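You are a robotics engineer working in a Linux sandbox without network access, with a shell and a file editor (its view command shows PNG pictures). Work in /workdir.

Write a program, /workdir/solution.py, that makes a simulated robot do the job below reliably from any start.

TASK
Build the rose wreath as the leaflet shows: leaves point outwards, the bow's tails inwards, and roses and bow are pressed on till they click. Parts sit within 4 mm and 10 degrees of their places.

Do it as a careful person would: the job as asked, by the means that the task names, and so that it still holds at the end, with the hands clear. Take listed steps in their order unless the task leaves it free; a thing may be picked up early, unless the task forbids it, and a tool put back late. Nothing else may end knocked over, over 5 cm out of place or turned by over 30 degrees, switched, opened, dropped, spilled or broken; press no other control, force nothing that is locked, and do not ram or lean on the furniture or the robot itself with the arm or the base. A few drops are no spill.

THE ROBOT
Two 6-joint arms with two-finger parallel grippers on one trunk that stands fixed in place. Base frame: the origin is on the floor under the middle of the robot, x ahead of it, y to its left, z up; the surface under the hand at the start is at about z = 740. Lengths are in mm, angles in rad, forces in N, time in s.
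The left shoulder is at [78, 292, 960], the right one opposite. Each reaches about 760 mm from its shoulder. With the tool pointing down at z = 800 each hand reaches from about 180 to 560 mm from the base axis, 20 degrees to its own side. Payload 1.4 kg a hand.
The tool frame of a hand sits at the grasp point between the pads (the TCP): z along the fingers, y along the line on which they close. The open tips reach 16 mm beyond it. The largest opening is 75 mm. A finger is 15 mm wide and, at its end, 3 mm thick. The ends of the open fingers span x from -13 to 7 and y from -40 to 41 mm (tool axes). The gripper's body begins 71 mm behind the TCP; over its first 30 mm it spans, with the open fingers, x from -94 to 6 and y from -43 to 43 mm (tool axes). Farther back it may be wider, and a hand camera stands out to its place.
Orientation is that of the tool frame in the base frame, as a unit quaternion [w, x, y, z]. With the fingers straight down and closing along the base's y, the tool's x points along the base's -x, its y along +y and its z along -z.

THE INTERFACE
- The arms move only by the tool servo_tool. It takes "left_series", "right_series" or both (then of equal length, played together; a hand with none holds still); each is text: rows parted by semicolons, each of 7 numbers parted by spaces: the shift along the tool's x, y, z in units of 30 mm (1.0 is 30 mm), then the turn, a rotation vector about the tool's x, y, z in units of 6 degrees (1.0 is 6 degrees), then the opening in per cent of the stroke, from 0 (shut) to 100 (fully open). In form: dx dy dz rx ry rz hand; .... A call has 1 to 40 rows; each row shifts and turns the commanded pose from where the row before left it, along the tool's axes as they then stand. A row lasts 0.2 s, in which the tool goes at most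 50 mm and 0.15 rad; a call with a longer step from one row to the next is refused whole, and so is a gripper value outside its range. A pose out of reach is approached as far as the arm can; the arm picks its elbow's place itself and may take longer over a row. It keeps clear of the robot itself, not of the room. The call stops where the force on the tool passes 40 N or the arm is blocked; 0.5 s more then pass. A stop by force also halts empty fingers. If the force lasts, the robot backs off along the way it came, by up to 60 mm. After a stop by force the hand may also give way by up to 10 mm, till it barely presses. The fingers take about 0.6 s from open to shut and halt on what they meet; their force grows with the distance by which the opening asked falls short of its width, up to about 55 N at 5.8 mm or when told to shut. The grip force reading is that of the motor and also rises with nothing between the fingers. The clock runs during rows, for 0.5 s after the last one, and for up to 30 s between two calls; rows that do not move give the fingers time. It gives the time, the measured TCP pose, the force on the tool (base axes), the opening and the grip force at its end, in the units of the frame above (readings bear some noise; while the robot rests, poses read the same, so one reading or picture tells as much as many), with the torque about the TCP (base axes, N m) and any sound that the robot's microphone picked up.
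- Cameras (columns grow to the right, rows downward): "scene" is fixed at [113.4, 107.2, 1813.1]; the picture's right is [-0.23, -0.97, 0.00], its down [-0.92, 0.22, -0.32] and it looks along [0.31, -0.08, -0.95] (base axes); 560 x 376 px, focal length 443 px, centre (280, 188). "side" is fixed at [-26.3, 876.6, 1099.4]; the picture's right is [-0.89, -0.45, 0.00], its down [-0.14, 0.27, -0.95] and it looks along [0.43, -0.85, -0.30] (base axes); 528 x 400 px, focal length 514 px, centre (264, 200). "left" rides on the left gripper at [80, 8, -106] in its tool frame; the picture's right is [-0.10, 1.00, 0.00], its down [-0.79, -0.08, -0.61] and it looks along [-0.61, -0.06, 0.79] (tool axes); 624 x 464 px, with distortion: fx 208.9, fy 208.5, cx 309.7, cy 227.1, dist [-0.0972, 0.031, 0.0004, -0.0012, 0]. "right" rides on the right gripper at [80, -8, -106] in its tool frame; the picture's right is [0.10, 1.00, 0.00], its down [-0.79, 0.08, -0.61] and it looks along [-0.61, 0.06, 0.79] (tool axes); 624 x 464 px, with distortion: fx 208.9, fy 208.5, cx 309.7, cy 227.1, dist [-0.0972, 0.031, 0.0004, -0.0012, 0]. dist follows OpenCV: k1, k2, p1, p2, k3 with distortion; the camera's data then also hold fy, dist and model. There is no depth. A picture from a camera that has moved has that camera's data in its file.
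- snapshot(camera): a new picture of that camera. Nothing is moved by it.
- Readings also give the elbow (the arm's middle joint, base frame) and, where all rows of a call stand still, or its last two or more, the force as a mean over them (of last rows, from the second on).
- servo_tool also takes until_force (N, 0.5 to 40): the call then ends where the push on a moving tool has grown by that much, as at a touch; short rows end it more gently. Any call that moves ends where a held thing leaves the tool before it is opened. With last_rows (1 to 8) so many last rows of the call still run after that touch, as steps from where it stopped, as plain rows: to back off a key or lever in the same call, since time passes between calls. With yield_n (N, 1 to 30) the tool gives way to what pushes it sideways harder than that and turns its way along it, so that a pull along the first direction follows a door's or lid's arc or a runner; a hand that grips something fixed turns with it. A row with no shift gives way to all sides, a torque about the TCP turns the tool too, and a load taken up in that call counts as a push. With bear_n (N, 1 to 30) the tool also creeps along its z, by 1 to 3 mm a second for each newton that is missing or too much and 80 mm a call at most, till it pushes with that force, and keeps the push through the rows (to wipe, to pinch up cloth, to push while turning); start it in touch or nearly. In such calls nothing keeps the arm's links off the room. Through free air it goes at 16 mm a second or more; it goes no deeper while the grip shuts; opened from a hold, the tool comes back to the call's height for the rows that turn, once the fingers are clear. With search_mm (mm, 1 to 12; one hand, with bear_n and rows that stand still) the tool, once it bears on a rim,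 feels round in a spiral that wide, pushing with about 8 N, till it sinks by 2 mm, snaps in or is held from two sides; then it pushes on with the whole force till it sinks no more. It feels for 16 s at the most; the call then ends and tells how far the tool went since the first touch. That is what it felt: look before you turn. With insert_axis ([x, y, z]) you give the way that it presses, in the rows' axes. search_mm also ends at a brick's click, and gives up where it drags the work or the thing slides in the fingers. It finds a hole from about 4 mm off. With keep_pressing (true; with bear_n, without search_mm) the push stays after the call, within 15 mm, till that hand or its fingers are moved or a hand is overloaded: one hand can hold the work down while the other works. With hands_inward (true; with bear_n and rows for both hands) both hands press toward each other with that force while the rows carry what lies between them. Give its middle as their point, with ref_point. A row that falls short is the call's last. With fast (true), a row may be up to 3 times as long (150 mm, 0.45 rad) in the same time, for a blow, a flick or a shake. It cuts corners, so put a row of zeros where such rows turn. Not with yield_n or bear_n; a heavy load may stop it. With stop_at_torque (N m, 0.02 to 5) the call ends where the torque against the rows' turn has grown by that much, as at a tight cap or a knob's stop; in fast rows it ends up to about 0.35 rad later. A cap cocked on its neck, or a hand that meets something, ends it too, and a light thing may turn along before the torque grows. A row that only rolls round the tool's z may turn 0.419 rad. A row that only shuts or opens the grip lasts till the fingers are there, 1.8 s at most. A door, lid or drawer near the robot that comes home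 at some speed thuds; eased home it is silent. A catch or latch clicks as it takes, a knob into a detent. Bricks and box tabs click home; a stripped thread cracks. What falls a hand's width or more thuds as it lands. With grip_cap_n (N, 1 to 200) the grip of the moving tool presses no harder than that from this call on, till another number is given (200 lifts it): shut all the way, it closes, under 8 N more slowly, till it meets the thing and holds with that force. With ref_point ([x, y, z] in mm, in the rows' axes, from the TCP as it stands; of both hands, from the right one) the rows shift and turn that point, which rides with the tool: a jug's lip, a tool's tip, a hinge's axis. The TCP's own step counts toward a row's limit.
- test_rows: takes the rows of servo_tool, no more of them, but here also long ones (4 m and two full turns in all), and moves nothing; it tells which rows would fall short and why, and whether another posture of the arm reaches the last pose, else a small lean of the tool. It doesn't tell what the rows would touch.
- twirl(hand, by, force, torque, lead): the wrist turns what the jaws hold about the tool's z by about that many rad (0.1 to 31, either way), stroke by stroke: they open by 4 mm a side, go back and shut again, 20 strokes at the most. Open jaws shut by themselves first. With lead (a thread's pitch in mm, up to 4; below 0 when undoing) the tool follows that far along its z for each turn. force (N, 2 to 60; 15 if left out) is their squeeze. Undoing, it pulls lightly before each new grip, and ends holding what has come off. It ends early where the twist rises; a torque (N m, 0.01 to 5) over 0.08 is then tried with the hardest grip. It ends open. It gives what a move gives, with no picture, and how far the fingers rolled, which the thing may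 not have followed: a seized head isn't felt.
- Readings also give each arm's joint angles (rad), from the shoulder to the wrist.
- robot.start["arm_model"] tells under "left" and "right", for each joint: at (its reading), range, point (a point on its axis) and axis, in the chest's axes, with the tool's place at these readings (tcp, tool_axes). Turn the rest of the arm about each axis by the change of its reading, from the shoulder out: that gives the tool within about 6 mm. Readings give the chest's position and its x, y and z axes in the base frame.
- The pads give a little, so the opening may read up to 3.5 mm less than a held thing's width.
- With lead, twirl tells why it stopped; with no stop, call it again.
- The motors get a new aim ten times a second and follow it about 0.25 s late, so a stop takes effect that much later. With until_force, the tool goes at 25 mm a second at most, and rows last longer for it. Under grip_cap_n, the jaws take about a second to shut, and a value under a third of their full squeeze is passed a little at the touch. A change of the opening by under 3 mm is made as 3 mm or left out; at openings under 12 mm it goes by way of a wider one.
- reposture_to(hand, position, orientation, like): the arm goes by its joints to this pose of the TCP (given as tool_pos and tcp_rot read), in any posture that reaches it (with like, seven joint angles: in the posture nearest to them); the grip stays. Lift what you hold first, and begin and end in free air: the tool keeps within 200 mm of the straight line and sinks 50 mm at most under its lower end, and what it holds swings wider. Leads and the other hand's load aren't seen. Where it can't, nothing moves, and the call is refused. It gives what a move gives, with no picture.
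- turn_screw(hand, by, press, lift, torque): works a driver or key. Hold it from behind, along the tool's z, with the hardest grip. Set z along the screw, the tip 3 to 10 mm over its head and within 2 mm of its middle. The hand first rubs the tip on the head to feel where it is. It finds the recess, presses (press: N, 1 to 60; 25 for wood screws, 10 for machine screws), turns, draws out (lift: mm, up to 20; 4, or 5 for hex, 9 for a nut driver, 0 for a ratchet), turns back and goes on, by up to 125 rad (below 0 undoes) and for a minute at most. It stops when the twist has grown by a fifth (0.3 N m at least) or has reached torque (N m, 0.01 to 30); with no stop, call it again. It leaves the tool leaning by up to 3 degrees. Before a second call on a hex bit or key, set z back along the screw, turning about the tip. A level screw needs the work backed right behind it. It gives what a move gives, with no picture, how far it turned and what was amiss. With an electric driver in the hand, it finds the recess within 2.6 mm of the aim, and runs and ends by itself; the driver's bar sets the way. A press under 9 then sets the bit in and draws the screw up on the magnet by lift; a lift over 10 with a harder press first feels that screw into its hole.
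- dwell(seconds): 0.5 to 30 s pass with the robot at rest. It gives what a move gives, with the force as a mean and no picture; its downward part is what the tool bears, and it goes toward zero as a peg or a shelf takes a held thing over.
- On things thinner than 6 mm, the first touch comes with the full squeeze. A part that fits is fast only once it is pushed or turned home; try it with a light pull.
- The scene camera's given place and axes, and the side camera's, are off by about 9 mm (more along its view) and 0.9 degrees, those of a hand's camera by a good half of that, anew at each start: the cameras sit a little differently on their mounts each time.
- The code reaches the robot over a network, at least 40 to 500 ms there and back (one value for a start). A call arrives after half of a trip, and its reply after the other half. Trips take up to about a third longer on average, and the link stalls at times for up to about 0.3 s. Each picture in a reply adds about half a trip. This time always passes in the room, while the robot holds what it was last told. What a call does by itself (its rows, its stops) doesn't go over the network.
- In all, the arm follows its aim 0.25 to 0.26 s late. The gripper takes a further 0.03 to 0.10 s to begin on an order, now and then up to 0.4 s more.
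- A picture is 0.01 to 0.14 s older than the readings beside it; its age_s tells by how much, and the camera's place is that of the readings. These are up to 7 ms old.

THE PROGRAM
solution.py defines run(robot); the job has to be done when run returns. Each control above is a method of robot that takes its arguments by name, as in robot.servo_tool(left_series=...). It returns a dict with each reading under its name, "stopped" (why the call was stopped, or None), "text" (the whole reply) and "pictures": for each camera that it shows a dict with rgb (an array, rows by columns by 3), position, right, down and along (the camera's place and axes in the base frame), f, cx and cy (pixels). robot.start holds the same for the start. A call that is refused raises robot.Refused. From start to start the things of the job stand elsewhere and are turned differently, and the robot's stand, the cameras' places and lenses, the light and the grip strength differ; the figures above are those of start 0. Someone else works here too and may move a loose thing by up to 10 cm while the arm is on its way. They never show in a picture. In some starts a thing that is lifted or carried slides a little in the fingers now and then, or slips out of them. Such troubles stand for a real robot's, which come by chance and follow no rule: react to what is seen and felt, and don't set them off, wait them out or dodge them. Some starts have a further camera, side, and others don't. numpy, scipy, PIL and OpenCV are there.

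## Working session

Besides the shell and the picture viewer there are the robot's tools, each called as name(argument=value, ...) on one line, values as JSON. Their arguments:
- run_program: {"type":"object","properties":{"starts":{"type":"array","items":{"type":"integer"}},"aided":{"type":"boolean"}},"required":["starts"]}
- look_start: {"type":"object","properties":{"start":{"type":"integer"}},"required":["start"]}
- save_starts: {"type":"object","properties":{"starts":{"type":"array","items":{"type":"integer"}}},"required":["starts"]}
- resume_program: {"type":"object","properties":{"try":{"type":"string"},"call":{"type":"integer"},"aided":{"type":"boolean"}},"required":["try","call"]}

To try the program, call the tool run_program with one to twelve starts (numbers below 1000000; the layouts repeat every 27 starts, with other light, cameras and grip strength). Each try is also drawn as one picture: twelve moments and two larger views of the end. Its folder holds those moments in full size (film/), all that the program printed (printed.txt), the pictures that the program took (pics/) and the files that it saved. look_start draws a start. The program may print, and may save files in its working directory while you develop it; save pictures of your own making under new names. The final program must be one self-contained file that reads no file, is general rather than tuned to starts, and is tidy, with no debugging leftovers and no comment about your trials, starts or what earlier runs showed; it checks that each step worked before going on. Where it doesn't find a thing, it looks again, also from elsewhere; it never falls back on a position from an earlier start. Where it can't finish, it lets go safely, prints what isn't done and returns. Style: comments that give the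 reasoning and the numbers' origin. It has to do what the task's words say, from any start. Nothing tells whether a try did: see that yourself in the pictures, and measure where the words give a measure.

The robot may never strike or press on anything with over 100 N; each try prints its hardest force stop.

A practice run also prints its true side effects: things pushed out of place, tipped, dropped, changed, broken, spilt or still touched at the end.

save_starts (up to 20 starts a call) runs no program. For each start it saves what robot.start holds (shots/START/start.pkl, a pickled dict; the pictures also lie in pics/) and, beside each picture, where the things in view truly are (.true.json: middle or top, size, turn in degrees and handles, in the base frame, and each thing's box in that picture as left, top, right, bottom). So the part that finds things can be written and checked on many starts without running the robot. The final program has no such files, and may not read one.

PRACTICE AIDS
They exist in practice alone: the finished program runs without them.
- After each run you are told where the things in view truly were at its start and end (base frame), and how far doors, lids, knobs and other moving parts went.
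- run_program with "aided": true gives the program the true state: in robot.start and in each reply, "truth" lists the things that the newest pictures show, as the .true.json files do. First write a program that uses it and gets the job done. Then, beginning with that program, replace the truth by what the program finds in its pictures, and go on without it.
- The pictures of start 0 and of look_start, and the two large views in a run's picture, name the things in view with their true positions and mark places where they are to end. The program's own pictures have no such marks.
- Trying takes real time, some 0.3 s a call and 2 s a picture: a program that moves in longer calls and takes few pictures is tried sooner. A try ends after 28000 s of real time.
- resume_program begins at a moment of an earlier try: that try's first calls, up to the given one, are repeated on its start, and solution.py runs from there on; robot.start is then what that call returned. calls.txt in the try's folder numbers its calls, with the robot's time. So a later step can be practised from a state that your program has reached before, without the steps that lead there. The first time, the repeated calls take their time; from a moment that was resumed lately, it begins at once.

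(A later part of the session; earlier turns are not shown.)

```bash
cd /workdir && wc -l src/*.py exps/*.py && cat exps/e11.py
```

```text
34 7
res 0.162 4672 tw=2.93(0.08) tt=1.21(0.31) tl=11.31(0.28) cw=3.43(0.08) ct=1.46(0.08) ch=8.50(0.01) x0=-1.07(0.23) y0=1.66(0.26) z0=7.49(0.39) phi=0.32(0.01) L=48.16(0.37) h1=27.25(5.77) h2=-16.24(5.87) h3=1.59(4.37) W=9.39(0.07) pw=0.85(0.01) qw=0.83(0.03) fold=0.14(0.17) fold2=-0.04(0.25) r0=-0.01(0.01) r1=0.04(0.06) bend=-1.00(0.14)
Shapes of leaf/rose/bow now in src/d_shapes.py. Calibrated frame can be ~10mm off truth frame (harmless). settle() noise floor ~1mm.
  168 src/a_base.py
  165 src/b_arm.py
  224 src/c_vision.py
  132 src/d_shapes.py
  121 src/e_calib.py
   83 exps/common.py
    2 exps/e10.py
   26 exps/e11.py
   14 exps/e2.py
   17 exps/e3.py
   39 exps/e4.py
   25 exps/e5.py
   14 exps/e6.py
   26 exps/e7.py
   10 exps/e8.py
   14 exps/e9.py
 1080 total
def run(robot):
    log=[]; arms,cal,more=unstash(robot,'s0'); truth=more['truth']; L,R=arms
    # table touch
    a=L; T=pose(TOOL_DOWN,[420,100,775]); travel(a,T); a.grip(20); a.go(T,1)
    for k in range(2):
        r=a.go(shifted(T,[0,0,-30]),step=2,until_force=4); print(r['text'][:r['text'].find('clock')][:300],r['stopped'],'tool',a.tool[:3,3],'cmd-read',(a.command-a.read)[:3,3],a.force)
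        a.command=a.read; a.send([shifted(a.read,[0,0,20])]*4); print('  up',(a.kin.inverse(a.command)-a.q)*1000); a.go(T,1)
    a.grip(75)
    def probe(a,P,list_,cap=3):
        for name,R_,p,w in list_:
            T=P@pose(R_,p); a.grip(w); a.go(shifted(T,[0,0,45])); r=a.go(T,1,step=10); f=a.force.copy()
            a.opening=0; a.send([a.command]*10,grip_cap_n=cap); print(' ',name,'at',apply(inv(P),a.tool[:3,3]),'stop',r['stopped'],'f',f,'width',a.width,a.reply[a.side+'_grip_force'])
            pic(robot,a,log,name); a.grip(w,grip_cap_n=200); a.go(shifted(T,[0,0,45]))
    P,s=locate(robot,L,cal,log,'orange',from_truth(nearest(truth,343,71),'orange')); P=pose(None,P[:3,3]); print('rose',P[:3,3],s)
    travel(L,P@pose(TOOL_DOWN,[0,0,80]))
    probe(L,P,[('rose%d'%z,TOOL_DOWN,[0,0,z],70) for z in(42,37,32,22)])
    P,s=locate(robot,L,cal,log,'bow',from_truth(nearest(truth,298,231),'bow')); print('bow',P[:3,3],heading_of(P)/DEG,s)
    for name,yaw,zs,w in(('loops',0,(36,26),75),('knot',np.pi/2,(38,33),45)):
        Rr=max((rot_z(yaw+k)@TOOL_DOWN for k in(0,np.pi)),key=lambda Rr:L.room(P@pose(Rr,[0,0,30])))
        travel(L,P@pose(Rr,[0,0,80])); probe(L,P,[('%s%d'%(name,z),Rr,[0,0,z],w) for z in zs])
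    park(L)
    P,s=locate(robot,R,cal,log,'leaf',from_truth(nearest(truth,477,-160),'leaf')); P=pose(rot_z(heading_of(P)),P[:3,3]); print('leaf',P[:3,3],heading_of(P)/DEG,s)
    Rr=rot_y(-.3)@TOOL_DOWN; print(R.room(P@pose(Rr,[0,0,30])))
    travel(R,P@pose(TOOL_DOWN,[0,0,80]))
    probe(R,P,[('leaf%d'%x,TOOL_DOWN,[x,0,18],55) for x in(-6,-2,2,8,20)])
    save(robot,arms,cal,log)
```

```bash
cd /workdir && cat src/a_base.py src/b_arm.py
```

```text
import cv2
import numpy as np
from scipy.spatial.transform import Rotation

# Lengths are in mm and angles in rad; a pose is a 4x4 matrix.
DEG = np.pi / 180
UP = np.array([0.0, 0.0, 1.0])
TABLE, BOARD_TOP = 740.0, 754.0
TOOL_DOWN = np.diag([-1.0, 1.0, -1.0])  # fingers straight down, closing along the base's y


# ---------------------------------------------------------------- geometry

def rot(vector):
    return cv2.Rodrigues(np.asarray(vector, float))[0]


def rotvec(R):
    return Rotation.from_matrix(R).as_rotvec()


def rot_x(angle):
    return rot([angle, 0, 0])


def rot_y(angle):
    return rot([0, angle, 0])


def rot_z(angle):
    return rot([0, 0, angle])


def pose(R=None, p=(0, 0, 0)):
    T = np.eye(4)
    if R is not None:
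        T[:3, :3] = R
    T[:3, 3] = p
    return T


def inv(T):
    return pose(T[:3, :3].T, -T[:3, :3].T @ T[:3, 3])


def apply(T, points):
    return np.asarray(points, float) @ T[:3, :3].T + T[:3, 3]


def shifted(T, offset):
    return pose(T[:3, :3], T[:3, 3] + offset)


def unit(v):
    return v / np.maximum(np.linalg.norm(v, axis=-1, keepdims=True), 1e-9)


def wrap(angle):
    return (angle + np.pi) % (2 * np.pi) - np.pi


def gap(A, B):
    """Distance and angle between two poses."""
    return np.linalg.norm(A[:3, 3] - B[:3, 3]), np.linalg.norm(rotvec(A[:3, :3].T @ B[:3, :3]))


def nudge(T, move, pivot):
    """Turn a pose about a pivot by move[3:], then shift it by move[:3]."""
    R = rot(move[3:])
    return pose(R, pivot - R @ pivot + move[:3]) @ T


def twist(A, B, pivot):
    """The move that nudges A into B."""
    D = B @ inv(A)
    return np.r_[apply(D, pivot) - pivot, rotvec(D[:3, :3])]


def screws(axes, points, pivot):
    """The moves at a pivot that unit turns about some axes make, as columns."""
    return np.vstack([np.cross(axes, pivot - points).T, np.transpose(axes)])


def freedoms(T, pivot):
    """The moves at a pivot that unit shifts along, and unit turns about, a frame's own axes make."""
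    return np.hstack([np.vstack([T[:3, :3], np.zeros((3, 3))]), screws(T[:3, :3].T, T[:3, 3], pivot)])


def small(move):
    return pose(rot(move[3:]), move[:3])


def heading_of(T):
    return np.arctan2(T[1, 0], T[0, 0])


def between(A, B, share):
    turn = rot(rotvec(B[:3, :3] @ A[:3, :3].T) * share)
    return pose(turn @ A[:3, :3], A[:3, 3] + share * (B[:3, 3] - A[:3, 3]))


class Kinematics:
    """One arm: a yaw joint, three parallel pitch joints, a sideways wrist joint and a roll."""

    JOINTS = [0, 1, 3, 4, 5, 6]  # the third of the seven readings is always zero
    SQUARE = np.array([0, 0, 1, 1, 1, 0]) * np.pi / 2  # arm straight ahead, tool straight down

    def __init__(self, model, chest):
        self.at = np.array(model["at"])[self.JOINTS]
        self.points = np.array(model["point"])[self.JOINTS] + chest
        self.axes = unit(np.array(model["axis"])[self.JOINTS])
        self.tool = pose(Rotation.from_matrix(np.array(model["tool_axes"]).T).as_matrix(), np.array(model["tcp"]) + chest)
        self.low, self.high = np.array(model["range"])[self.JOINTS].T
        # Restate the arm in its square posture, in which the inverse has a closed form.
        tool, self.points, axes = self.chain(self.SQUARE)
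        self.at, self.axes, self.tool = self.SQUARE, np.round(axes), pose(TOOL_DOWN, tool[:3, 3])
        self.signs = self.axes.sum(1)
        self.foot = self.points[0, :2]
        wrist = np.array([self.points[5, 0], self.foot[1], self.points[4, 2]])
        self.wrist_in_tool = apply(inv(self.tool), wrist)
        plane = np.c_[self.points[1:4, 0] - self.foot[0], self.points[1:4, 2]]
        self.shoulder = plane[0]
        self.links = np.array([plane[1] - plane[0], plane[2] - plane[1], [wrist[0] - self.foot[0], wrist[2]] - plane[2]])

    def chain(self, q):
        """The tool's pose, and a point on and the direction of each joint's axis."""
        T, points, axes = np.eye(4), [], []
        for point, axis, angle in zip(self.points, self.axes, q - self.at):
            points.append(apply(T, point))
            axes.append(T[:3, :3] @ axis)
            R = rot(axis * angle)
            T = T @ pose(R, point - R @ point)
        return T @ self.tool, np.array(points), np.array(axes)

    def forward(self, q):
        return self.chain(q)[0]

    def jacobian(self, q):
        T, points, axes = self.chain(q)
        return screws(axes, points, T[:3, 3])

    def inverse(self, T):
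        """Joint angles for one pose or a stack of them; NaN where the arm is too short."""
        R, p = T[..., :3, :3], T[..., :3, 3]
        wrist = p + R @ self.wrist_in_tool
        dx, dy = wrist[..., 0] - self.foot[0], wrist[..., 1] - self.foot[1]
        azimuth = np.arctan2(dy, dx)
        c, s = np.cos(azimuth)[..., None], np.sin(azimuth)[..., None]
        M = R @ TOOL_DOWN
        row_x, row_y, row_z = c * M[..., 0, :] + s * M[..., 1, :], c * M[..., 1, :] - s * M[..., 0, :], M[..., 2, :]
        lean = -np.arcsin(np.clip(row_y[..., 2], -1, 1))
        pitch = np.arctan2(row_x[..., 2], row_z[..., 2])
        roll = np.arctan2(row_y[..., 0], row_y[..., 1])
        lengths = np.linalg.norm(self.links, axis=1)
        rests = np.arctan2(self.links[:, 0], self.links[:, 1])
        out = np.hypot(dx, dy) - lengths[2] * np.sin(rests[2] + pitch) - self.shoulder[0]
        up = wrist[..., 2] - lengths[2] * np.cos(rests[2] + pitch) - self.shoulder[1]
        with np.errstate(invalid="ignore"):
            bend = np.arccos((out ** 2 + up ** 2 - lengths[0] ** 2 - lengths[1] ** 2) / (2 * lengths[0] * lengths[1]))
        upper = np.arctan2(out, up) - np.arctan2(lengths[1] * np.sin(bend), lengths[0] + lengths[1] * np.cos(bend))
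        first, second = upper - rests[0], bend - rests[1] + rests[0]
        return np.stack([azimuth, first, second, pitch - first - second, lean, roll], -1) * self.signs + self.at

    def margin(self, q):
        """How far the joints are from their stops, and the elbow from stretched out (below 0: out of reach)."""
        stretched = self.at[2] - np.arctan2(*self.links[1]) + np.arctan2(*self.links[0])
        room = np.minimum(np.minimum(q - self.low, self.high - q).min(-1), (q[..., 2] - stretched - 0.3) / 2)
        return np.nan_to_num(room, nan=-1.0)
class Arm:
    """One arm: where its tool truly is, and how to bring it to a place in spite of the friction in its joints."""

    # A joint only starts once its command leads by enough to break its friction, so it rests within a band
    # round the command.  Half widths and middles (reading minus command), from slow to-and-fro steps.
    BAND = np.array([7.5, 23.0, 14.0, 11.0, 11.0, 10.0]) / 1000
    BIAS = np.array([0.0, 0.0, 4.0, 0.0, 0.0, 0.0]) / 1000
    STILL = np.array([0.7, 0.7, 1.0, 1.5, 2.0, 4.0]) / 1000  # smaller joint moves (0.3 mm at the tool) are left out
    # The errors of the readings, as usual value and spread: six numbers each for the joints' zeros, their backlash
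    # and their sag per metre of lever, and for the seats of the shoulder and of the camera.
    USUAL = np.r_[np.zeros(6), -0.003, -0.002, -0.0005, -0.0005, -0.0013, -0.0008, np.zeros(18)]
    SPREAD = np.r_[[0.04] * 6, [0.0007] * 6, 1e-6, 0.02, 0.05, 0.05, 0.02, 1e-6,
                   4, 3, 4, 0.006, 0.018, 0.006, 5, 5, 6, 0.007, 0.007, 0.007]

    def __init__(self, robot, side):
        self.robot, self.side, self.sign = robot, side, 1 if side == "left" else -1
        self.kin = Kinematics(robot.start["arm_model"][side], np.array(robot.start["chest position"]))
        self.shoulder = pose(None, [*self.kin.foot, self.kin.shoulder[1]])
        self.errors = self.USUAL.copy()
        self.trace = []  #DEV
        self.slack = np.zeros(6)  # the side of its backlash on which each joint lies, -1 to 1
        self.opening = 100.0
        self.q = None
        self.take(robot.start)
        self.command = self.read
        self.mount = inv(self.read) @ camera_pose(robot.start["pictures"][side])

    # ---- where it is

    def take(self, reply):
        self.reply = reply
        w, x, y, z = reply[self.side + "_tcp_rot"]
        self.note(pose(Rotation.from_quat([x, y, z, w]).as_matrix(), reply[self.side + "_tool_pos"]))
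        self.width = reply[self.side + "_width"]
        self.force = np.array(reply.get(self.side + "_mean force", reply[self.side + "_ft_force"]))

    def note(self, read):
        q = self.kin.inverse(read)
        if self.q is not None:
            self.slack = np.clip(self.slack + (q - self.q) / 0.004, -1, 1)
        self.read, self.q = read, q

    def seat(self):
        return self.shoulder @ small(self.errors[18:24]) @ inv(self.shoulder)

    def bends(self, q, slack):
        """What each of the joints' 18 errors is multiplied by."""
        return np.array([np.ones(6), slack, self.kin.jacobian(q)[2] / 1000])

    def bend(self, q, slack):
        return (self.bends(q, slack) * self.errors[:18].reshape(3, 6)).sum(0)

    @property
    def tool(self):
        return self.seat() @ self.kin.forward(self.q + self.bend(self.q, self.slack))

    @property
    def eye(self):
        """The camera in the tool frame."""
        return self.mount @ small(self.errors[24:])

    def camera(self, q, slack):
        """The camera's true pose at these readings, and its move for a unit of each error."""
        bends, seat = self.bends(q, slack), self.seat()
        tool, points, axes = self.kin.chain(q + (bends * self.errors[:18].reshape(3, 6)).sum(0))
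        T = seat @ tool @ self.eye
        joints = screws(axes @ seat[:3, :3].T, apply(seat, points), T[:3, 3])
        return T, np.hstack([*(joints * bends[:, None]), freedoms(self.shoulder, T[:3, 3]), freedoms(T, T[:3, 3])])

    def posture(self, T):
        """Readings at which the tool truly has this pose (or these poses), without the backlash."""
        q = self.kin.inverse(inv(self.seat()) @ T)
        last = np.reshape(q, (-1, 6))[-1]
        return q - self.bend(np.where(np.isnan(last), self.q, last), np.zeros(6))

    def room(self, T):
        return self.kin.margin(self.posture(T))

    # ---- moving

    def send(self, poses, **options):
        """Play commanded poses, cut into rows within the limits of 50 mm and 0.15 rad."""
        rows = [self.command]
        for T in poses:
            start = rows[-1]
            distance, angle = gap(start, T)
            count = int(max(distance / 48, angle / 0.145)) + 1
            rows += [between(start, T, (i + 1) / count) for i in range(count)]
        for begin in range(1, len(rows), 40):
            series = []
            for T in rows[begin:begin + 40]:
                step = inv(self.command) @ T
                move = np.r_[step[:3, 3].round(1), rotvec(step[:3, :3]).round(3)]  # the robot keeps no finer steps
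                series.append(" ".join(f"{x:.6f}" for x in [*move[:3] / 30, *move[3:] / (6 * DEG), self.opening]))
                self.command = self.command @ small(move)
            self.take(self.robot.servo_tool(**{self.side + "_series": "; ".join(series)}, **options))
            if self.reply["stopped"]:
                break
        return self.reply

    def follow(self, path, lead=1.0, rest=2, **options):
        """Run through postures, each joint's command leading by its friction band."""
        start = before = self.q
        held = np.clip(self.kin.inverse(self.command) - self.q + self.BIAS, -0.7 * self.BAND, 0.7 * self.BAND)
        poses, way, run = [], np.zeros(6), np.zeros(6)
        for q in path:
            moves = np.abs(q - before) > self.STILL
            turned = moves & (np.sign(q - before) != way)
            way = np.where(moves, np.sign(q - before), way)
            run = np.where(turned, 0, run) + np.where(moves, np.abs(q - before), 0)
            before = np.where(moves, q, before)
            poses.append(self.kin.forward(before - self.BIAS + np.where(way == 0, held, lead * way * self.BAND)))
        self.send(poses + poses[-1:] * rest, **options)
        if not self.reply["stopped"]:
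            # The command is not reported.  A joint that has run rests at the edge of its band, which shows it.
            aim = self.kin.inverse(self.command)
            miss = self.q - self.BIAS + way * self.BAND - aim
            self.command = self.kin.forward(aim + np.where(run > 0.03, np.where(np.abs(miss) > 0.015, 0.7, 0.25) * miss, 0))
        return self.reply

    def line(self, T, step=40.0):
        start = self.tool
        distance, angle = gap(start, T)
        count = int(max(distance / step, angle / 0.12)) + 1
        return self.posture(np.array([between(start, T, (i + 1) / count) for i in range(count)]))

    def go(self, T, within=None, step=40.0, **options):
        """Move along a straight line; with a tolerance, stop a little short and then settle."""
        if within is None or not self.near(T, 4):
            path = self.line(T, step)
            self.follow(path - self.errors[6:12] * np.sign(path[-1] - self.q), 1.0 if within is None else 0.85, **options)
        if within is not None and not self.reply["stopped"]:
            self.settle(T, within)
        return self.reply

    def near(self, T, within):
        distance, angle = gap(self.tool, T)
        return max(distance, 70 * angle) < within

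    def settle(self, T, within, tries=10):
        """Nudge each joint's command till the tool is near enough; a joint that must turn back first crosses its band."""
        goal, moved = self.posture(T), np.ones(6, bool)
        for _ in range(tries):
            self.trace.append(gap(self.tool, T)[0])  #DEV
            if self.near(T, within) or self.reply["stopped"]:
                break
            miss = goal - self.q - self.errors[6:12] * self.slack
            lead = self.kin.inverse(self.command) - self.q + self.BIAS
            way, before = np.sign(miss), self.q
            pushed = np.maximum(way * lead + np.abs(miss) * 0.8 + np.where(moved, 0, 0.12 * self.BAND), 0.6 * self.BAND + 0.6 * np.abs(miss))
            wanted = np.abs(miss) > self.STILL * within * 1.2
            lead = np.where(wanted, way * np.minimum(pushed, 1.7 * self.BAND + np.abs(miss)), np.clip(lead, -0.7 * self.BAND, 0.7 * self.BAND))
            aim = self.kin.forward(self.q - self.BIAS + lead)
            self.send([between(self.command, aim, 0.7)] + [aim] * 3)
            moved = ~wanted | (way * (self.q - before) > 0.3 * np.abs(miss))

    def swing(self, T):
        """Move with all joints turning evenly, which never leaves their ranges."""
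        goal = self.posture(T)
        count = int(np.abs((goal - self.q) * [1, 1, 1, 0.8, 0.6, 0.6]).max() / 0.07) + 1
        return self.follow(np.linspace(self.q, goal, count + 1)[1:])

    def grip(self, width, **options):
        self.opening = np.clip(width / 0.75, 0, 100)
        return self.send([self.command] * 5, **options)
```

```bash
cd /workdir && cat src/c_vision.py src/d_shapes.py
```

```text
# ---------------------------------------------------------------- pictures

def ramp(x, zero, one):
    return np.clip((x - zero) / (one - zero), 0, 1)


def camera_pose(picture):
    axes = np.array([picture["right"], picture["down"], picture["along"]]).T
    return pose(Rotation.from_matrix(axes).as_matrix(), picture["position"])


class View:
    """One picture, the pose of its camera, and how much each pixel looks like each material."""

    def __init__(self, picture, T=None, wood=(0.19, -0.33)):
        self.picture = picture
        self.rgb = picture["rgb"].astype(np.float32)
        self.size = np.array(self.rgb.shape[1::-1])
        self.focal = np.array([picture["f"], picture.get("fy", picture["f"])])
        self.centre = np.array([picture["cx"], picture["cy"]])
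        self.dist = np.array(picture.get("dist", [0] * 5), float)
        self.given = camera_pose(picture)
        self.T = self.given if T is None else T
        self.hidden = np.zeros(self.rgb.shape[:2], np.float32)
        # Log colour ratios do not change with brightness; the bare table top sets their zero, which removes the cast.
        log = np.log(cv2.GaussianBlur(self.rgb, (0, 0), 0.6) + 5)
        red, blue, self.light = log[..., 0] - log[..., 1], log[..., 2] - log[..., 1], log[..., 1]
        table = (red > 0.04) & (red < 0.4) & (red - blue > 0.3) & (blue > -0.75) & (self.light > 4.2)
        self.wood = (np.median(red[table]), np.median(blue[table])) if table.mean() > 0.03 else wood
        self.red, self.blue = red - self.wood[0], blue - self.wood[1]
        self.maps = {}

    def material(self, name):
        if name not in self.maps:
            red, blue = self.red, self.blue
            if name == "green":
                like = ramp(red + 0.45 * np.clip(blue, 0, 1), -0.12, -0.36)
            elif name == "orange":
                like = ramp(red, 0.15, 0.45) * ramp(blue, -0.1, -0.5)
            elif name == "red":
                like = ramp(red, 0.3, 0.7) * ramp(blue, -0.1, 0.15)
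            elif name == "grey":
                like = ramp(blue, 0.12, 0.26) * ramp(np.abs(red + 0.2), 0.3, 0.17) * ramp(self.light, 3.3, 3.9)
            elif name == "white":  # hardly differs from a board, so any change of tint or brightness counts
                like = np.dstack([(blue - red) / 0.16, self.light / 0.9, red / 0.5])
            elif name == "black":
                like = -self.light
            elif name == "brass":
                like = ramp(red - blue, -0.25, 0.3)
            else:
                like = ramp(self.light - cv2.blur(self.light, (15, 15)), -0.15, -0.6)
            self.maps[name] = like.astype(np.float32)
        return self.maps[name]

    def pixels(self, local):
        """Pixels of points given in the camera's own frame."""
        xy = local[..., :2] / np.maximum(local[..., 2:], 1.0)
        x, y = xy[..., 0], xy[..., 1]
        r2 = np.minimum(x * x + y * y, 6.0)
        k1, k2, p1, p2, _ = self.dist
        bent = xy * (1 + r2 * (k1 + k2 * r2))[..., None]
        bent += np.stack([2 * p1 * x * y + p2 * (r2 + 2 * x * x), p1 * (r2 + 2 * y * y) + 2 * p2 * x * y], -1)
        return bent * self.focal + self.centre

    def project(self, points):
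        return self.pixels((np.asarray(points, float) - self.T[:3, 3]) @ self.T[:3, :3])

    def rays(self, pixels):
        K = np.array([[self.focal[0], 0, self.centre[0]], [0, self.focal[1], self.centre[1]], [0, 0, 1]])
        xy = cv2.undistortPointsIter(np.reshape(pixels, (-1, 1, 2)).astype(float), K, self.dist, None, None,
                                     (cv2.TERM_CRITERIA_COUNT, 20, 0))[:, 0]
        return unit(np.c_[xy, np.ones(len(xy))] @ self.T[:3, :3].T)

    def on_plane(self, pixels, height):
        rays = self.rays(pixels)
        return self.T[:3, 3] + rays * ((height - self.T[2, 3]) / np.minimum(rays[:, 2:], -1e-3))

    def inside(self, pixels, border=2):
        return ((pixels > border) & (pixels < self.size - 1 - border)).all(-1)


def sample(image, pixels):
    pixels = np.asarray(pixels, np.float32)
    flat = pixels if pixels.ndim == 3 else pixels[:, None]
    values = cv2.remap(image, flat, None, cv2.INTER_LINEAR, borderMode=cv2.BORDER_REPLICATE)
    return values if pixels.ndim == 3 else values[:, 0]


class Shape:
    """A rigid thing as triangle meshes, each of one material, from which its outline in any view follows."""

    def __init__(self, pieces, spacing=2.0):
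        self.materials = sorted({material for material, _, _ in pieces})
        self.convex = len(pieces) == 1
        offsets = np.cumsum([0] + [len(points) for _, points, _ in pieces])
        self.vertices = np.vstack([points for _, points, _ in pieces]).astype(float)
        self.faces = np.vstack([np.array(faces) + offset for (_, _, faces), offset in zip(pieces, offsets)])
        self.face_material = np.concatenate([[self.materials.index(m)] * len(faces) for m, _, faces in pieces])
        self.inlaid = np.isin(np.array(self.materials)[self.face_material], ["brass", "dark"])  # always seen on top
        corners = self.vertices[self.faces]
        self.middles = corners.mean(1)
        self.normals = unit(np.cross(corners[:, 1] - corners[:, 0], corners[:, 2] - corners[:, 0]))
        sides = {}
        for face, triangle in enumerate(self.faces):
            for a, b in zip(triangle, np.roll(triangle, 1)):
                sides.setdefault((min(a, b), max(a, b)), []).append(face)
        marks = []  # points along every edge that can be an outline: an open border or a fold
        for (a, b), faces in sides.items():
            if len(faces) == 1 or self.normals[faces[0]] @ self.normals[faces[1]] < 0.9999:
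                count = max(1, round(np.linalg.norm(self.vertices[a] - self.vertices[b]) / spacing))
                marks += [(a, b, (i + 0.5) / count, faces[0], faces[-1]) for i in range(count)]
        a, b, share, first, second = (np.array(column) for column in zip(*marks))
        along = self.vertices[b] - self.vertices[a]
        self.abs = a, b, share  #DEV
        self.marks, self.mark_faces = self.vertices[a] + along * share[:, None], np.c_[first, second]
        self.tangents = unit(along)
        self.lengths = np.linalg.norm(along, axis=1) / np.maximum(1, np.round(np.linalg.norm(along, axis=1) / spacing))
        self.middle = (self.vertices.min(0) + self.vertices.max(0)) / 2

    def draw(self, view, T, image, corner=(0, 0), scale=1.0, value=None):
        """Paint the shape, far faces first; a pixel gets its material's number, counted from 1."""
        local = apply(inv(view.T) @ T, self.vertices)
        pixels = np.clip((view.pixels(local) - corner) * scale * 16, -1e5, 1e5).round().astype(np.int32)[self.faces]
        depth = np.linalg.norm(local, axis=1)[self.faces].mean(1)
        order = np.argsort(self.inlaid * 1000.0 - depth)
        for face in order[(local[:, 2] > 5)[self.faces[order]].all(1)]:
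            cv2.fillConvexPoly(image, pixels[face], value or int(self.face_material[face]) + 1, cv2.LINE_8, 4)
        return image

    def outline(self, view, T):
        """Visible outline marks: their numbers, pixels, outward normals and materials."""
        to_camera = inv(view.T) @ T
        eye = inv(to_camera)[:3, 3]
        facing = (((eye - self.middles) * self.normals).sum(1) > 0)[self.mark_faces]
        chosen = np.flatnonzero((facing[:, 0] != facing[:, 1]) | (self.mark_faces[:, 0] == self.mark_faces[:, 1]))
        local = apply(to_camera, self.marks[chosen])
        pixels = view.pixels(local)
        seen = view.inside(pixels) & (local[:, 2] > 15)
        chosen, local, pixels = chosen[seen], local[seen], pixels[seen]
        if not len(chosen):
            return chosen, pixels, pixels, chosen
        faces = self.mark_faces[chosen, 0]
        tangents = self.tangents[chosen]
        along = unit(view.pixels(local + 0.1 * tangents @ to_camera[:3, :3].T) - pixels)
        normals = along[:, ::-1] * [1, -1]
        inward = unit(self.middles[faces] - self.marks[chosen]) @ to_camera[:3, :3].T
        normals *= -np.sign(((view.pixels(local + 0.1 * inward) - pixels) * normals).sum(1))[:, None]
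        materials = self.face_material[faces]
        if self.convex:
            return chosen, pixels, normals, materials
        corner, scale = pixels.min(0) - 4, 3.0
        image = self.draw(view, T, np.zeros(((pixels.max(0) + 4 - corner) * scale).astype(int)[::-1], np.uint8), corner, scale)
        inner, outer = (image[tuple(((pixels + step * normals - corner) * scale).round().astype(int).T[::-1])] for step in (-0.4, 1.0))
        seen = (inner == materials + 1) & (outer != inner)
        return chosen[seen], pixels[seen], normals[seen], materials[seen]


def find_edges(view, like, pixels, normals, reach):
    """Along each normal, the offset in pixels at which the material ends, and how clearly it does."""
    steps = np.arange(-reach - 3, reach + 3.01, 0.5)
    lines = pixels[:, None] + steps[:, None] * normals[:, None]
    values = sample(like, lines)
    total = np.cumsum(np.concatenate([0 * values[:, :1], values], 1), 1)
    inner, outer = (total[:, 6:-7] - total[:, :-13]) / 6, (total[:, 13:] - total[:, 7:-6]) / 6
    drop = inner - outer if like.ndim == 2 else np.minimum(np.linalg.norm(inner - outer, axis=2), 1.2) * 0.8
    best = np.argmax(drop * np.exp(-0.5 * (steps[6:-6] / reach) ** 2), 1)
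    rows = np.arange(len(best))
    offset, clear = steps[6:-6][best], drop[rows, best]
    # The exact edge is where the colours just inside and just outside are mixed half and half.
    across = np.arange(-2.5, 2.51, 0.5)
    for _ in range(2):
        colours = sample(view.rgb, pixels[:, None] + (offset[:, None] + across)[..., None] * normals[:, None])
        inside, outside = colours[:, :3].mean(1), colours[:, -3:].mean(1)
        contrast = ((inside - outside) ** 2).sum(1)
        mix = ((colours - outside[:, None]) * (inside - outside)[:, None]).sum(2) / np.maximum(contrast, 1)[:, None]
        offset = offset + np.clip(np.clip(mix[:, 2:-2], -0.1, 1.1).sum(1) * 0.5 - 1.75, -1, 1)
    found = pixels + offset[:, None] * normals
    free = view.inside(found, 3) & (sample(view.hidden, found) < 0.01) & (sample(view.hidden, pixels) < 0.01)
    return offset, ramp(clear, 0.2, 0.55) * ramp(np.sqrt(contrast), 6, 25) * free, free


def match(view, shape, T, reach):
    """Compare a shape's outline with a picture.

    Gives for each mark its place, the gradient (pixels per mm) of its move along the normal, the offset to the
    edge found, that edge's clearness, the mark's length in pixels and whether nothing hides it."""
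    chosen, pixels, normals, materials = shape.outline(view, T)
    offsets, clear, free = np.zeros(len(chosen)), np.zeros(len(chosen)), np.zeros(len(chosen), bool)
    for number in np.unique(materials):
        own = materials == number
        offsets[own], clear[own], free[own] = find_edges(view, view.material(shape.materials[number]), pixels[own], normals[own], reach)
    points = apply(T, shape.marks[chosen])
    moves = (view.project(points + 0.05 * np.eye(3)[:, None]) - pixels) / 0.05
    lengths = np.linalg.norm(np.einsum("kni,nk->ni", moves, shape.tangents[chosen] @ T[:3, :3].T), axis=1) * shape.lengths[chosen]
    shape.chosen = chosen  #DEV
    return points, (moves * normals).sum(2).T, offsets, clear, lengths, free


def fit(views, shape, T, spread, reaches, prior=None, pivot=None, trust=None):
    """Move a shape till its outline lies on the edges in the pictures.

    spread is the covariance of a move about the pivot away from the prior pose.  Gives the pose, the information
    that the pictures hold about such a move, and the share of the outline that lies on an edge."""
    prior = T if prior is None else prior
    pivot = apply(T, shape.middle) if pivot is None else pivot
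    stiffness = np.linalg.inv(spread)
    for reach in reaches:
        H, g, met, whole = np.zeros((6, 6)), np.zeros(6), 0.0, 1e-6
        for view in views:
            points, moves, offsets, clear, lengths, free = match(view, shape, T, reach)
            lengths = np.minimum(lengths, 6) * (1 if trust is None else trust(points, T))
            J = np.c_[moves, np.cross(points - pivot, moves)]
            # Marks within some 20 pixels of each other err alike, hence the small weight of one pixel's length.
            weights = 0.05 * lengths * clear / ((reach / 4) ** 2 + offsets ** 2)
            H += J.T @ (J * weights[:, None])
            g += J.T @ (weights * offsets)
            met, whole = met + (lengths * clear * np.exp(-0.5 * offsets ** 2)).sum(), whole + (lengths * free).sum()
        T = nudge(T, np.linalg.solve(H + stiffness, g + stiffness @ twist(T, prior, pivot)), pivot)
    return T, H, met / whole


def loose(shift, turn):
    """A covariance from the spreads of shift and turn, each one number or three."""
    return np.diag(np.r_[np.ones(3) * shift, np.ones(3) * turn] ** 2)
# ---------------------------------------------------------------- the things

def prism(material, *layers):
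    """A closed mesh over convex polygons with equally many corners."""
    n, points, faces = len(layers[0]), np.vstack(layers).astype(float), []
    top = len(points) - n
    for low in range(0, top, n):
        for i in range(n):
            a, b = low + i, low + (i + 1) % n
            faces += [[a, b, b + n], [a, b + n, a + n]]
    for i in range(1, n - 1):
        faces += [[0, i + 1, i], [top, top + i, top + i + 1]]
    faces = np.array(faces)
    outward = (np.cross(points[faces[:, 0]], points[faces[:, 1]]) * points[faces[:, 2]]).sum() > 0
    return material, points, faces if outward else faces[:, ::-1]


def at_height(points, z):
    return np.c_[np.array(points), np.full(len(points), z)]


def circle(radius, z, corners=12, middle=(0, 0)):
    angles = np.arange(corners) * 2 * np.pi / corners
    return at_height(np.c_[np.cos(angles), np.sin(angles)] * radius + middle, z)


def block(material, low, high):
    corners = [[low[0], low[1]], [high[0], low[1]], [high[0], high[1]], [low[0], high[1]]]
    return prism(material, at_height(corners, low[2]), at_height(corners, high[2]))


def polar(radius, degrees, ahead=0.0):
    return (rot_z(degrees * DEG) @ [radius, ahead, 0])[:2]


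# All sizes were measured from close pictures of the parts.  An arc's frame is at the middle of the ring, on the
# underside, with the arc across its x: the dovetail is at -45 degrees, the socket at +45.
RING_IN, RING_OUT, RING_MID, RING_TOP = 63.0, 97.2, 80.0, 13.6
PEG_TOP, SLOT_RADIUS, TAB = 21.6, 87.0, 11.3
PEGS = {"looped": [0.0], "plain": [-23.1, 23.1]}
SLOTS = {"looped": [-28.2, 28.2], "plain": [0.0]}
BOARD_HALF = np.array([130.2, 115.3])


def arc_pieces(kind):
    depth, pieces = 11.9, []
    rims = [[polar(np.sqrt(r * r - depth ** 2), 45, -depth)] + [polar(r, a) for a in (21.6, 8.6, -8.3, -21.2, -45)]
            for r in (RING_IN, RING_OUT)]
    for i in range(5):
        (near, far), ends = rims[0][i:i + 2], [np.arctan2(y, x) / DEG for x, y in rims[1][i:i + 2]]
        corners = [near] + [polar(RING_OUT, a) for a in np.linspace(*ends, 5)] + [far]
        pieces.append(prism("green", at_height(corners, 0), at_height(corners, RING_TOP)))

    def dovetail(chamfer, z):
        neck, head, length = 5.0 - chamfer, 8.5 - 1.5 * chamfer, 12.2 - chamfer
        return at_height([polar(RING_MID + u, -45, -v) for u, v in ((-neck, 0), (neck, 0), (head, length), (-head, length))], z)

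    pieces.append(prism("green", dovetail(1, 0), dovetail(0, 1.5), dovetail(0, RING_TOP - 1.5), dovetail(1, RING_TOP)))
    for side, radius, rim in ((-1, RING_IN, rims[0]), (1, RING_OUT, rims[1])):
        jaw = [polar(radius, 45), polar(RING_MID + side * 5.65, 45), polar(RING_MID + side * 9.55, 45, -depth), rim[0]]
        pieces.append(prism("green", at_height(jaw, 0), at_height(jaw, RING_TOP)))
    for angle in PEGS[kind]:
        layers = ((2.85, RING_TOP), (2.85, PEG_TOP - 1), (1.85, PEG_TOP))
        pieces.append(prism("brass", *(circle(r, z, 12, polar(RING_MID, angle)) for r, z in layers)))
    for angle in SLOTS[kind]:
        corners = [polar(SLOT_RADIUS + 1.75 * u, angle, 3.55 * v) for u, v in ((-1, -1), (1, -1), (1, 1), (-1, 1))]
        pieces.append(("dark", at_height(corners, RING_TOP + 0.02), [[0, 1, 2], [0, 2, 3]]))
    return pieces


def sheet(material, grid):
    """An open mesh over a grid of points."""
    rows, columns = np.shape(grid)[:2]
    corners = [i * columns + j for i in range(rows - 1) for j in range(columns - 1)]
    faces = [face for a in corners for face in ([a, a + columns, a + columns + 1], [a, a + columns + 1, a + 1])]
    return material, np.reshape(grid, (-1, 3)), faces


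def leaf_pieces():
    """The frame is where the tab meets the collar, z up the stem and x towards the blades' tips."""
    pieces = [block("green", [-1.2, -2.95, -TAB], [1.2, 2.95, 0]), block("black", [-1.5, -3.45, 0], [1.5, 3.45, 8.5])]
    s = np.array([0, 0.08, 0.2, 0.34, 0.5, 0.66, 0.8, 0.92, 1])
    half = 9.39 * np.abs(np.sin(np.pi * s ** 0.85)) ** 0.83 + np.where(s == 0, 1.5, 0.15)
    rib = 7.49 + 27.25 * s - 16.24 * s * s + 1.59 * s * (1 - s) * (1 - 2 * s)
    blade = np.stack([np.c_[48.16 * s, k * half - 4 * s * (1 - s), rib + 0.14 * abs(k) * half] for k in (-1, 0, 1)], 1)
    blade = blade @ rot_z(0.32).T + [-1.07, 1.66, 0]
    return pieces + [sheet("green", blade * [1, side, 1]) for side in (-1, 1)]


def rose_pieces(colour):
    """The frame is at the mouth of the socket, z up through the flower."""
    profile = ((12.9, 7.6), (17.0, 15), (22.5, 19.3), (17.9, 27), (12.3, 30))
    return [prism("green", circle(13.1, 0, 20), circle(13.1, 7.6, 20)), prism(colour, *(circle(r, z, 20) for r, z in profile))]


def bow_pieces():
    """The frame is at the mouth of the socket, z up, the tails towards -x."""
    knot = [(-6.8, 8), (-9.7, 18), (-6.8, 27), (0, 28), (6.8, 27), (9.7, 18), (6.8, 8)]
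    loop = [(3, 16.8), (24.9, 8.4), (29.3, 11.1), (31.3, 16.5), (29.3, 22.7), (24.9, 25.8)]
    tail = [(-5.6, 2.9, 13.7, 4.6), (-18.4, 9.3, 13.6, 5.8), (-32.2, 16.2, 9.6, 7.3), (-46, 23, 13, 8.7)]
    pieces = [prism("red", circle(12.9, 0, 20), circle(12.9, 8, 20)), prism("red", *([[x, y, z] for x, z in knot] for y in (-7, 7)))]
    for side in (-1, 1):
        pieces.append(prism("red", *([[k * (3.4 + 0.276 * y), side * y, z] for y, z in loop] for k in (-1, 1))))
        pieces.append(sheet("red", [[[x + 0.42 * k * w, side * (y + 0.92 * k * w), z] for k in (-1, 1)] for x, y, z, w in tail]))
    return pieces


SHAPES = {"looped": Shape(arc_pieces("looped")), "plain": Shape(arc_pieces("plain")), "leaf": Shape(leaf_pieces(), 1.5),
          "orange": Shape(rose_pieces("orange")), "white": Shape(rose_pieces("white")), "bow": Shape(bow_pieces())}
BOARD = Shape([block("grey", [*-BOARD_HALF, 0], [*BOARD_HALF, BOARD_TOP - TABLE])], spacing=6)


def finger_piece(side):
    """One finger of a shut gripper in the tool frame: at each z its back, front, inner face and outer rib."""
    layers = ((12.8, -3.9, 6.6, 0.0, 2.8), (4, -13.2, 6.1, 0.1, 4.4), (-20, -34.3, 8.2, 1.3, 8.1),
              (-45, -56.2, 6.4, 2.8, 21.0), (-63.7, -94.4, 9.1, 3.1, 24.1))
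    return prism("black", *(at_height(np.array([[back, inner], [front, inner], [front, outer], [back, inner + 2]]) * [1, side], z)
                            for z, back, front, inner, outer in layers))


def fingers(width):
    return [(material, points + [0, side * width / 2, 0], faces)
            for side in (-1, 1) for material, points, faces in [finger_piece(side)]]


def hide_gripper(view, eye, width):
    """Mask what the hand's own fingers and body cover in its camera's picture."""
    body = block("black", [-95, -max(50, width / 2 + 27), -150], [10, max(50, width / 2 + 27), -57])
    for _, points, faces in fingers(width) + [body]:
        for triangle in view.pixels(apply(inv(eye), points))[faces]:
            cv2.fillConvexPoly(view.hidden, (triangle * 16).round().astype(np.int32), 1, cv2.LINE_8, 4)
    view.hidden = cv2.dilate(view.hidden, cv2.getStructuringElement(cv2.MORPH_ELLIPSE, (5, 5)))
```

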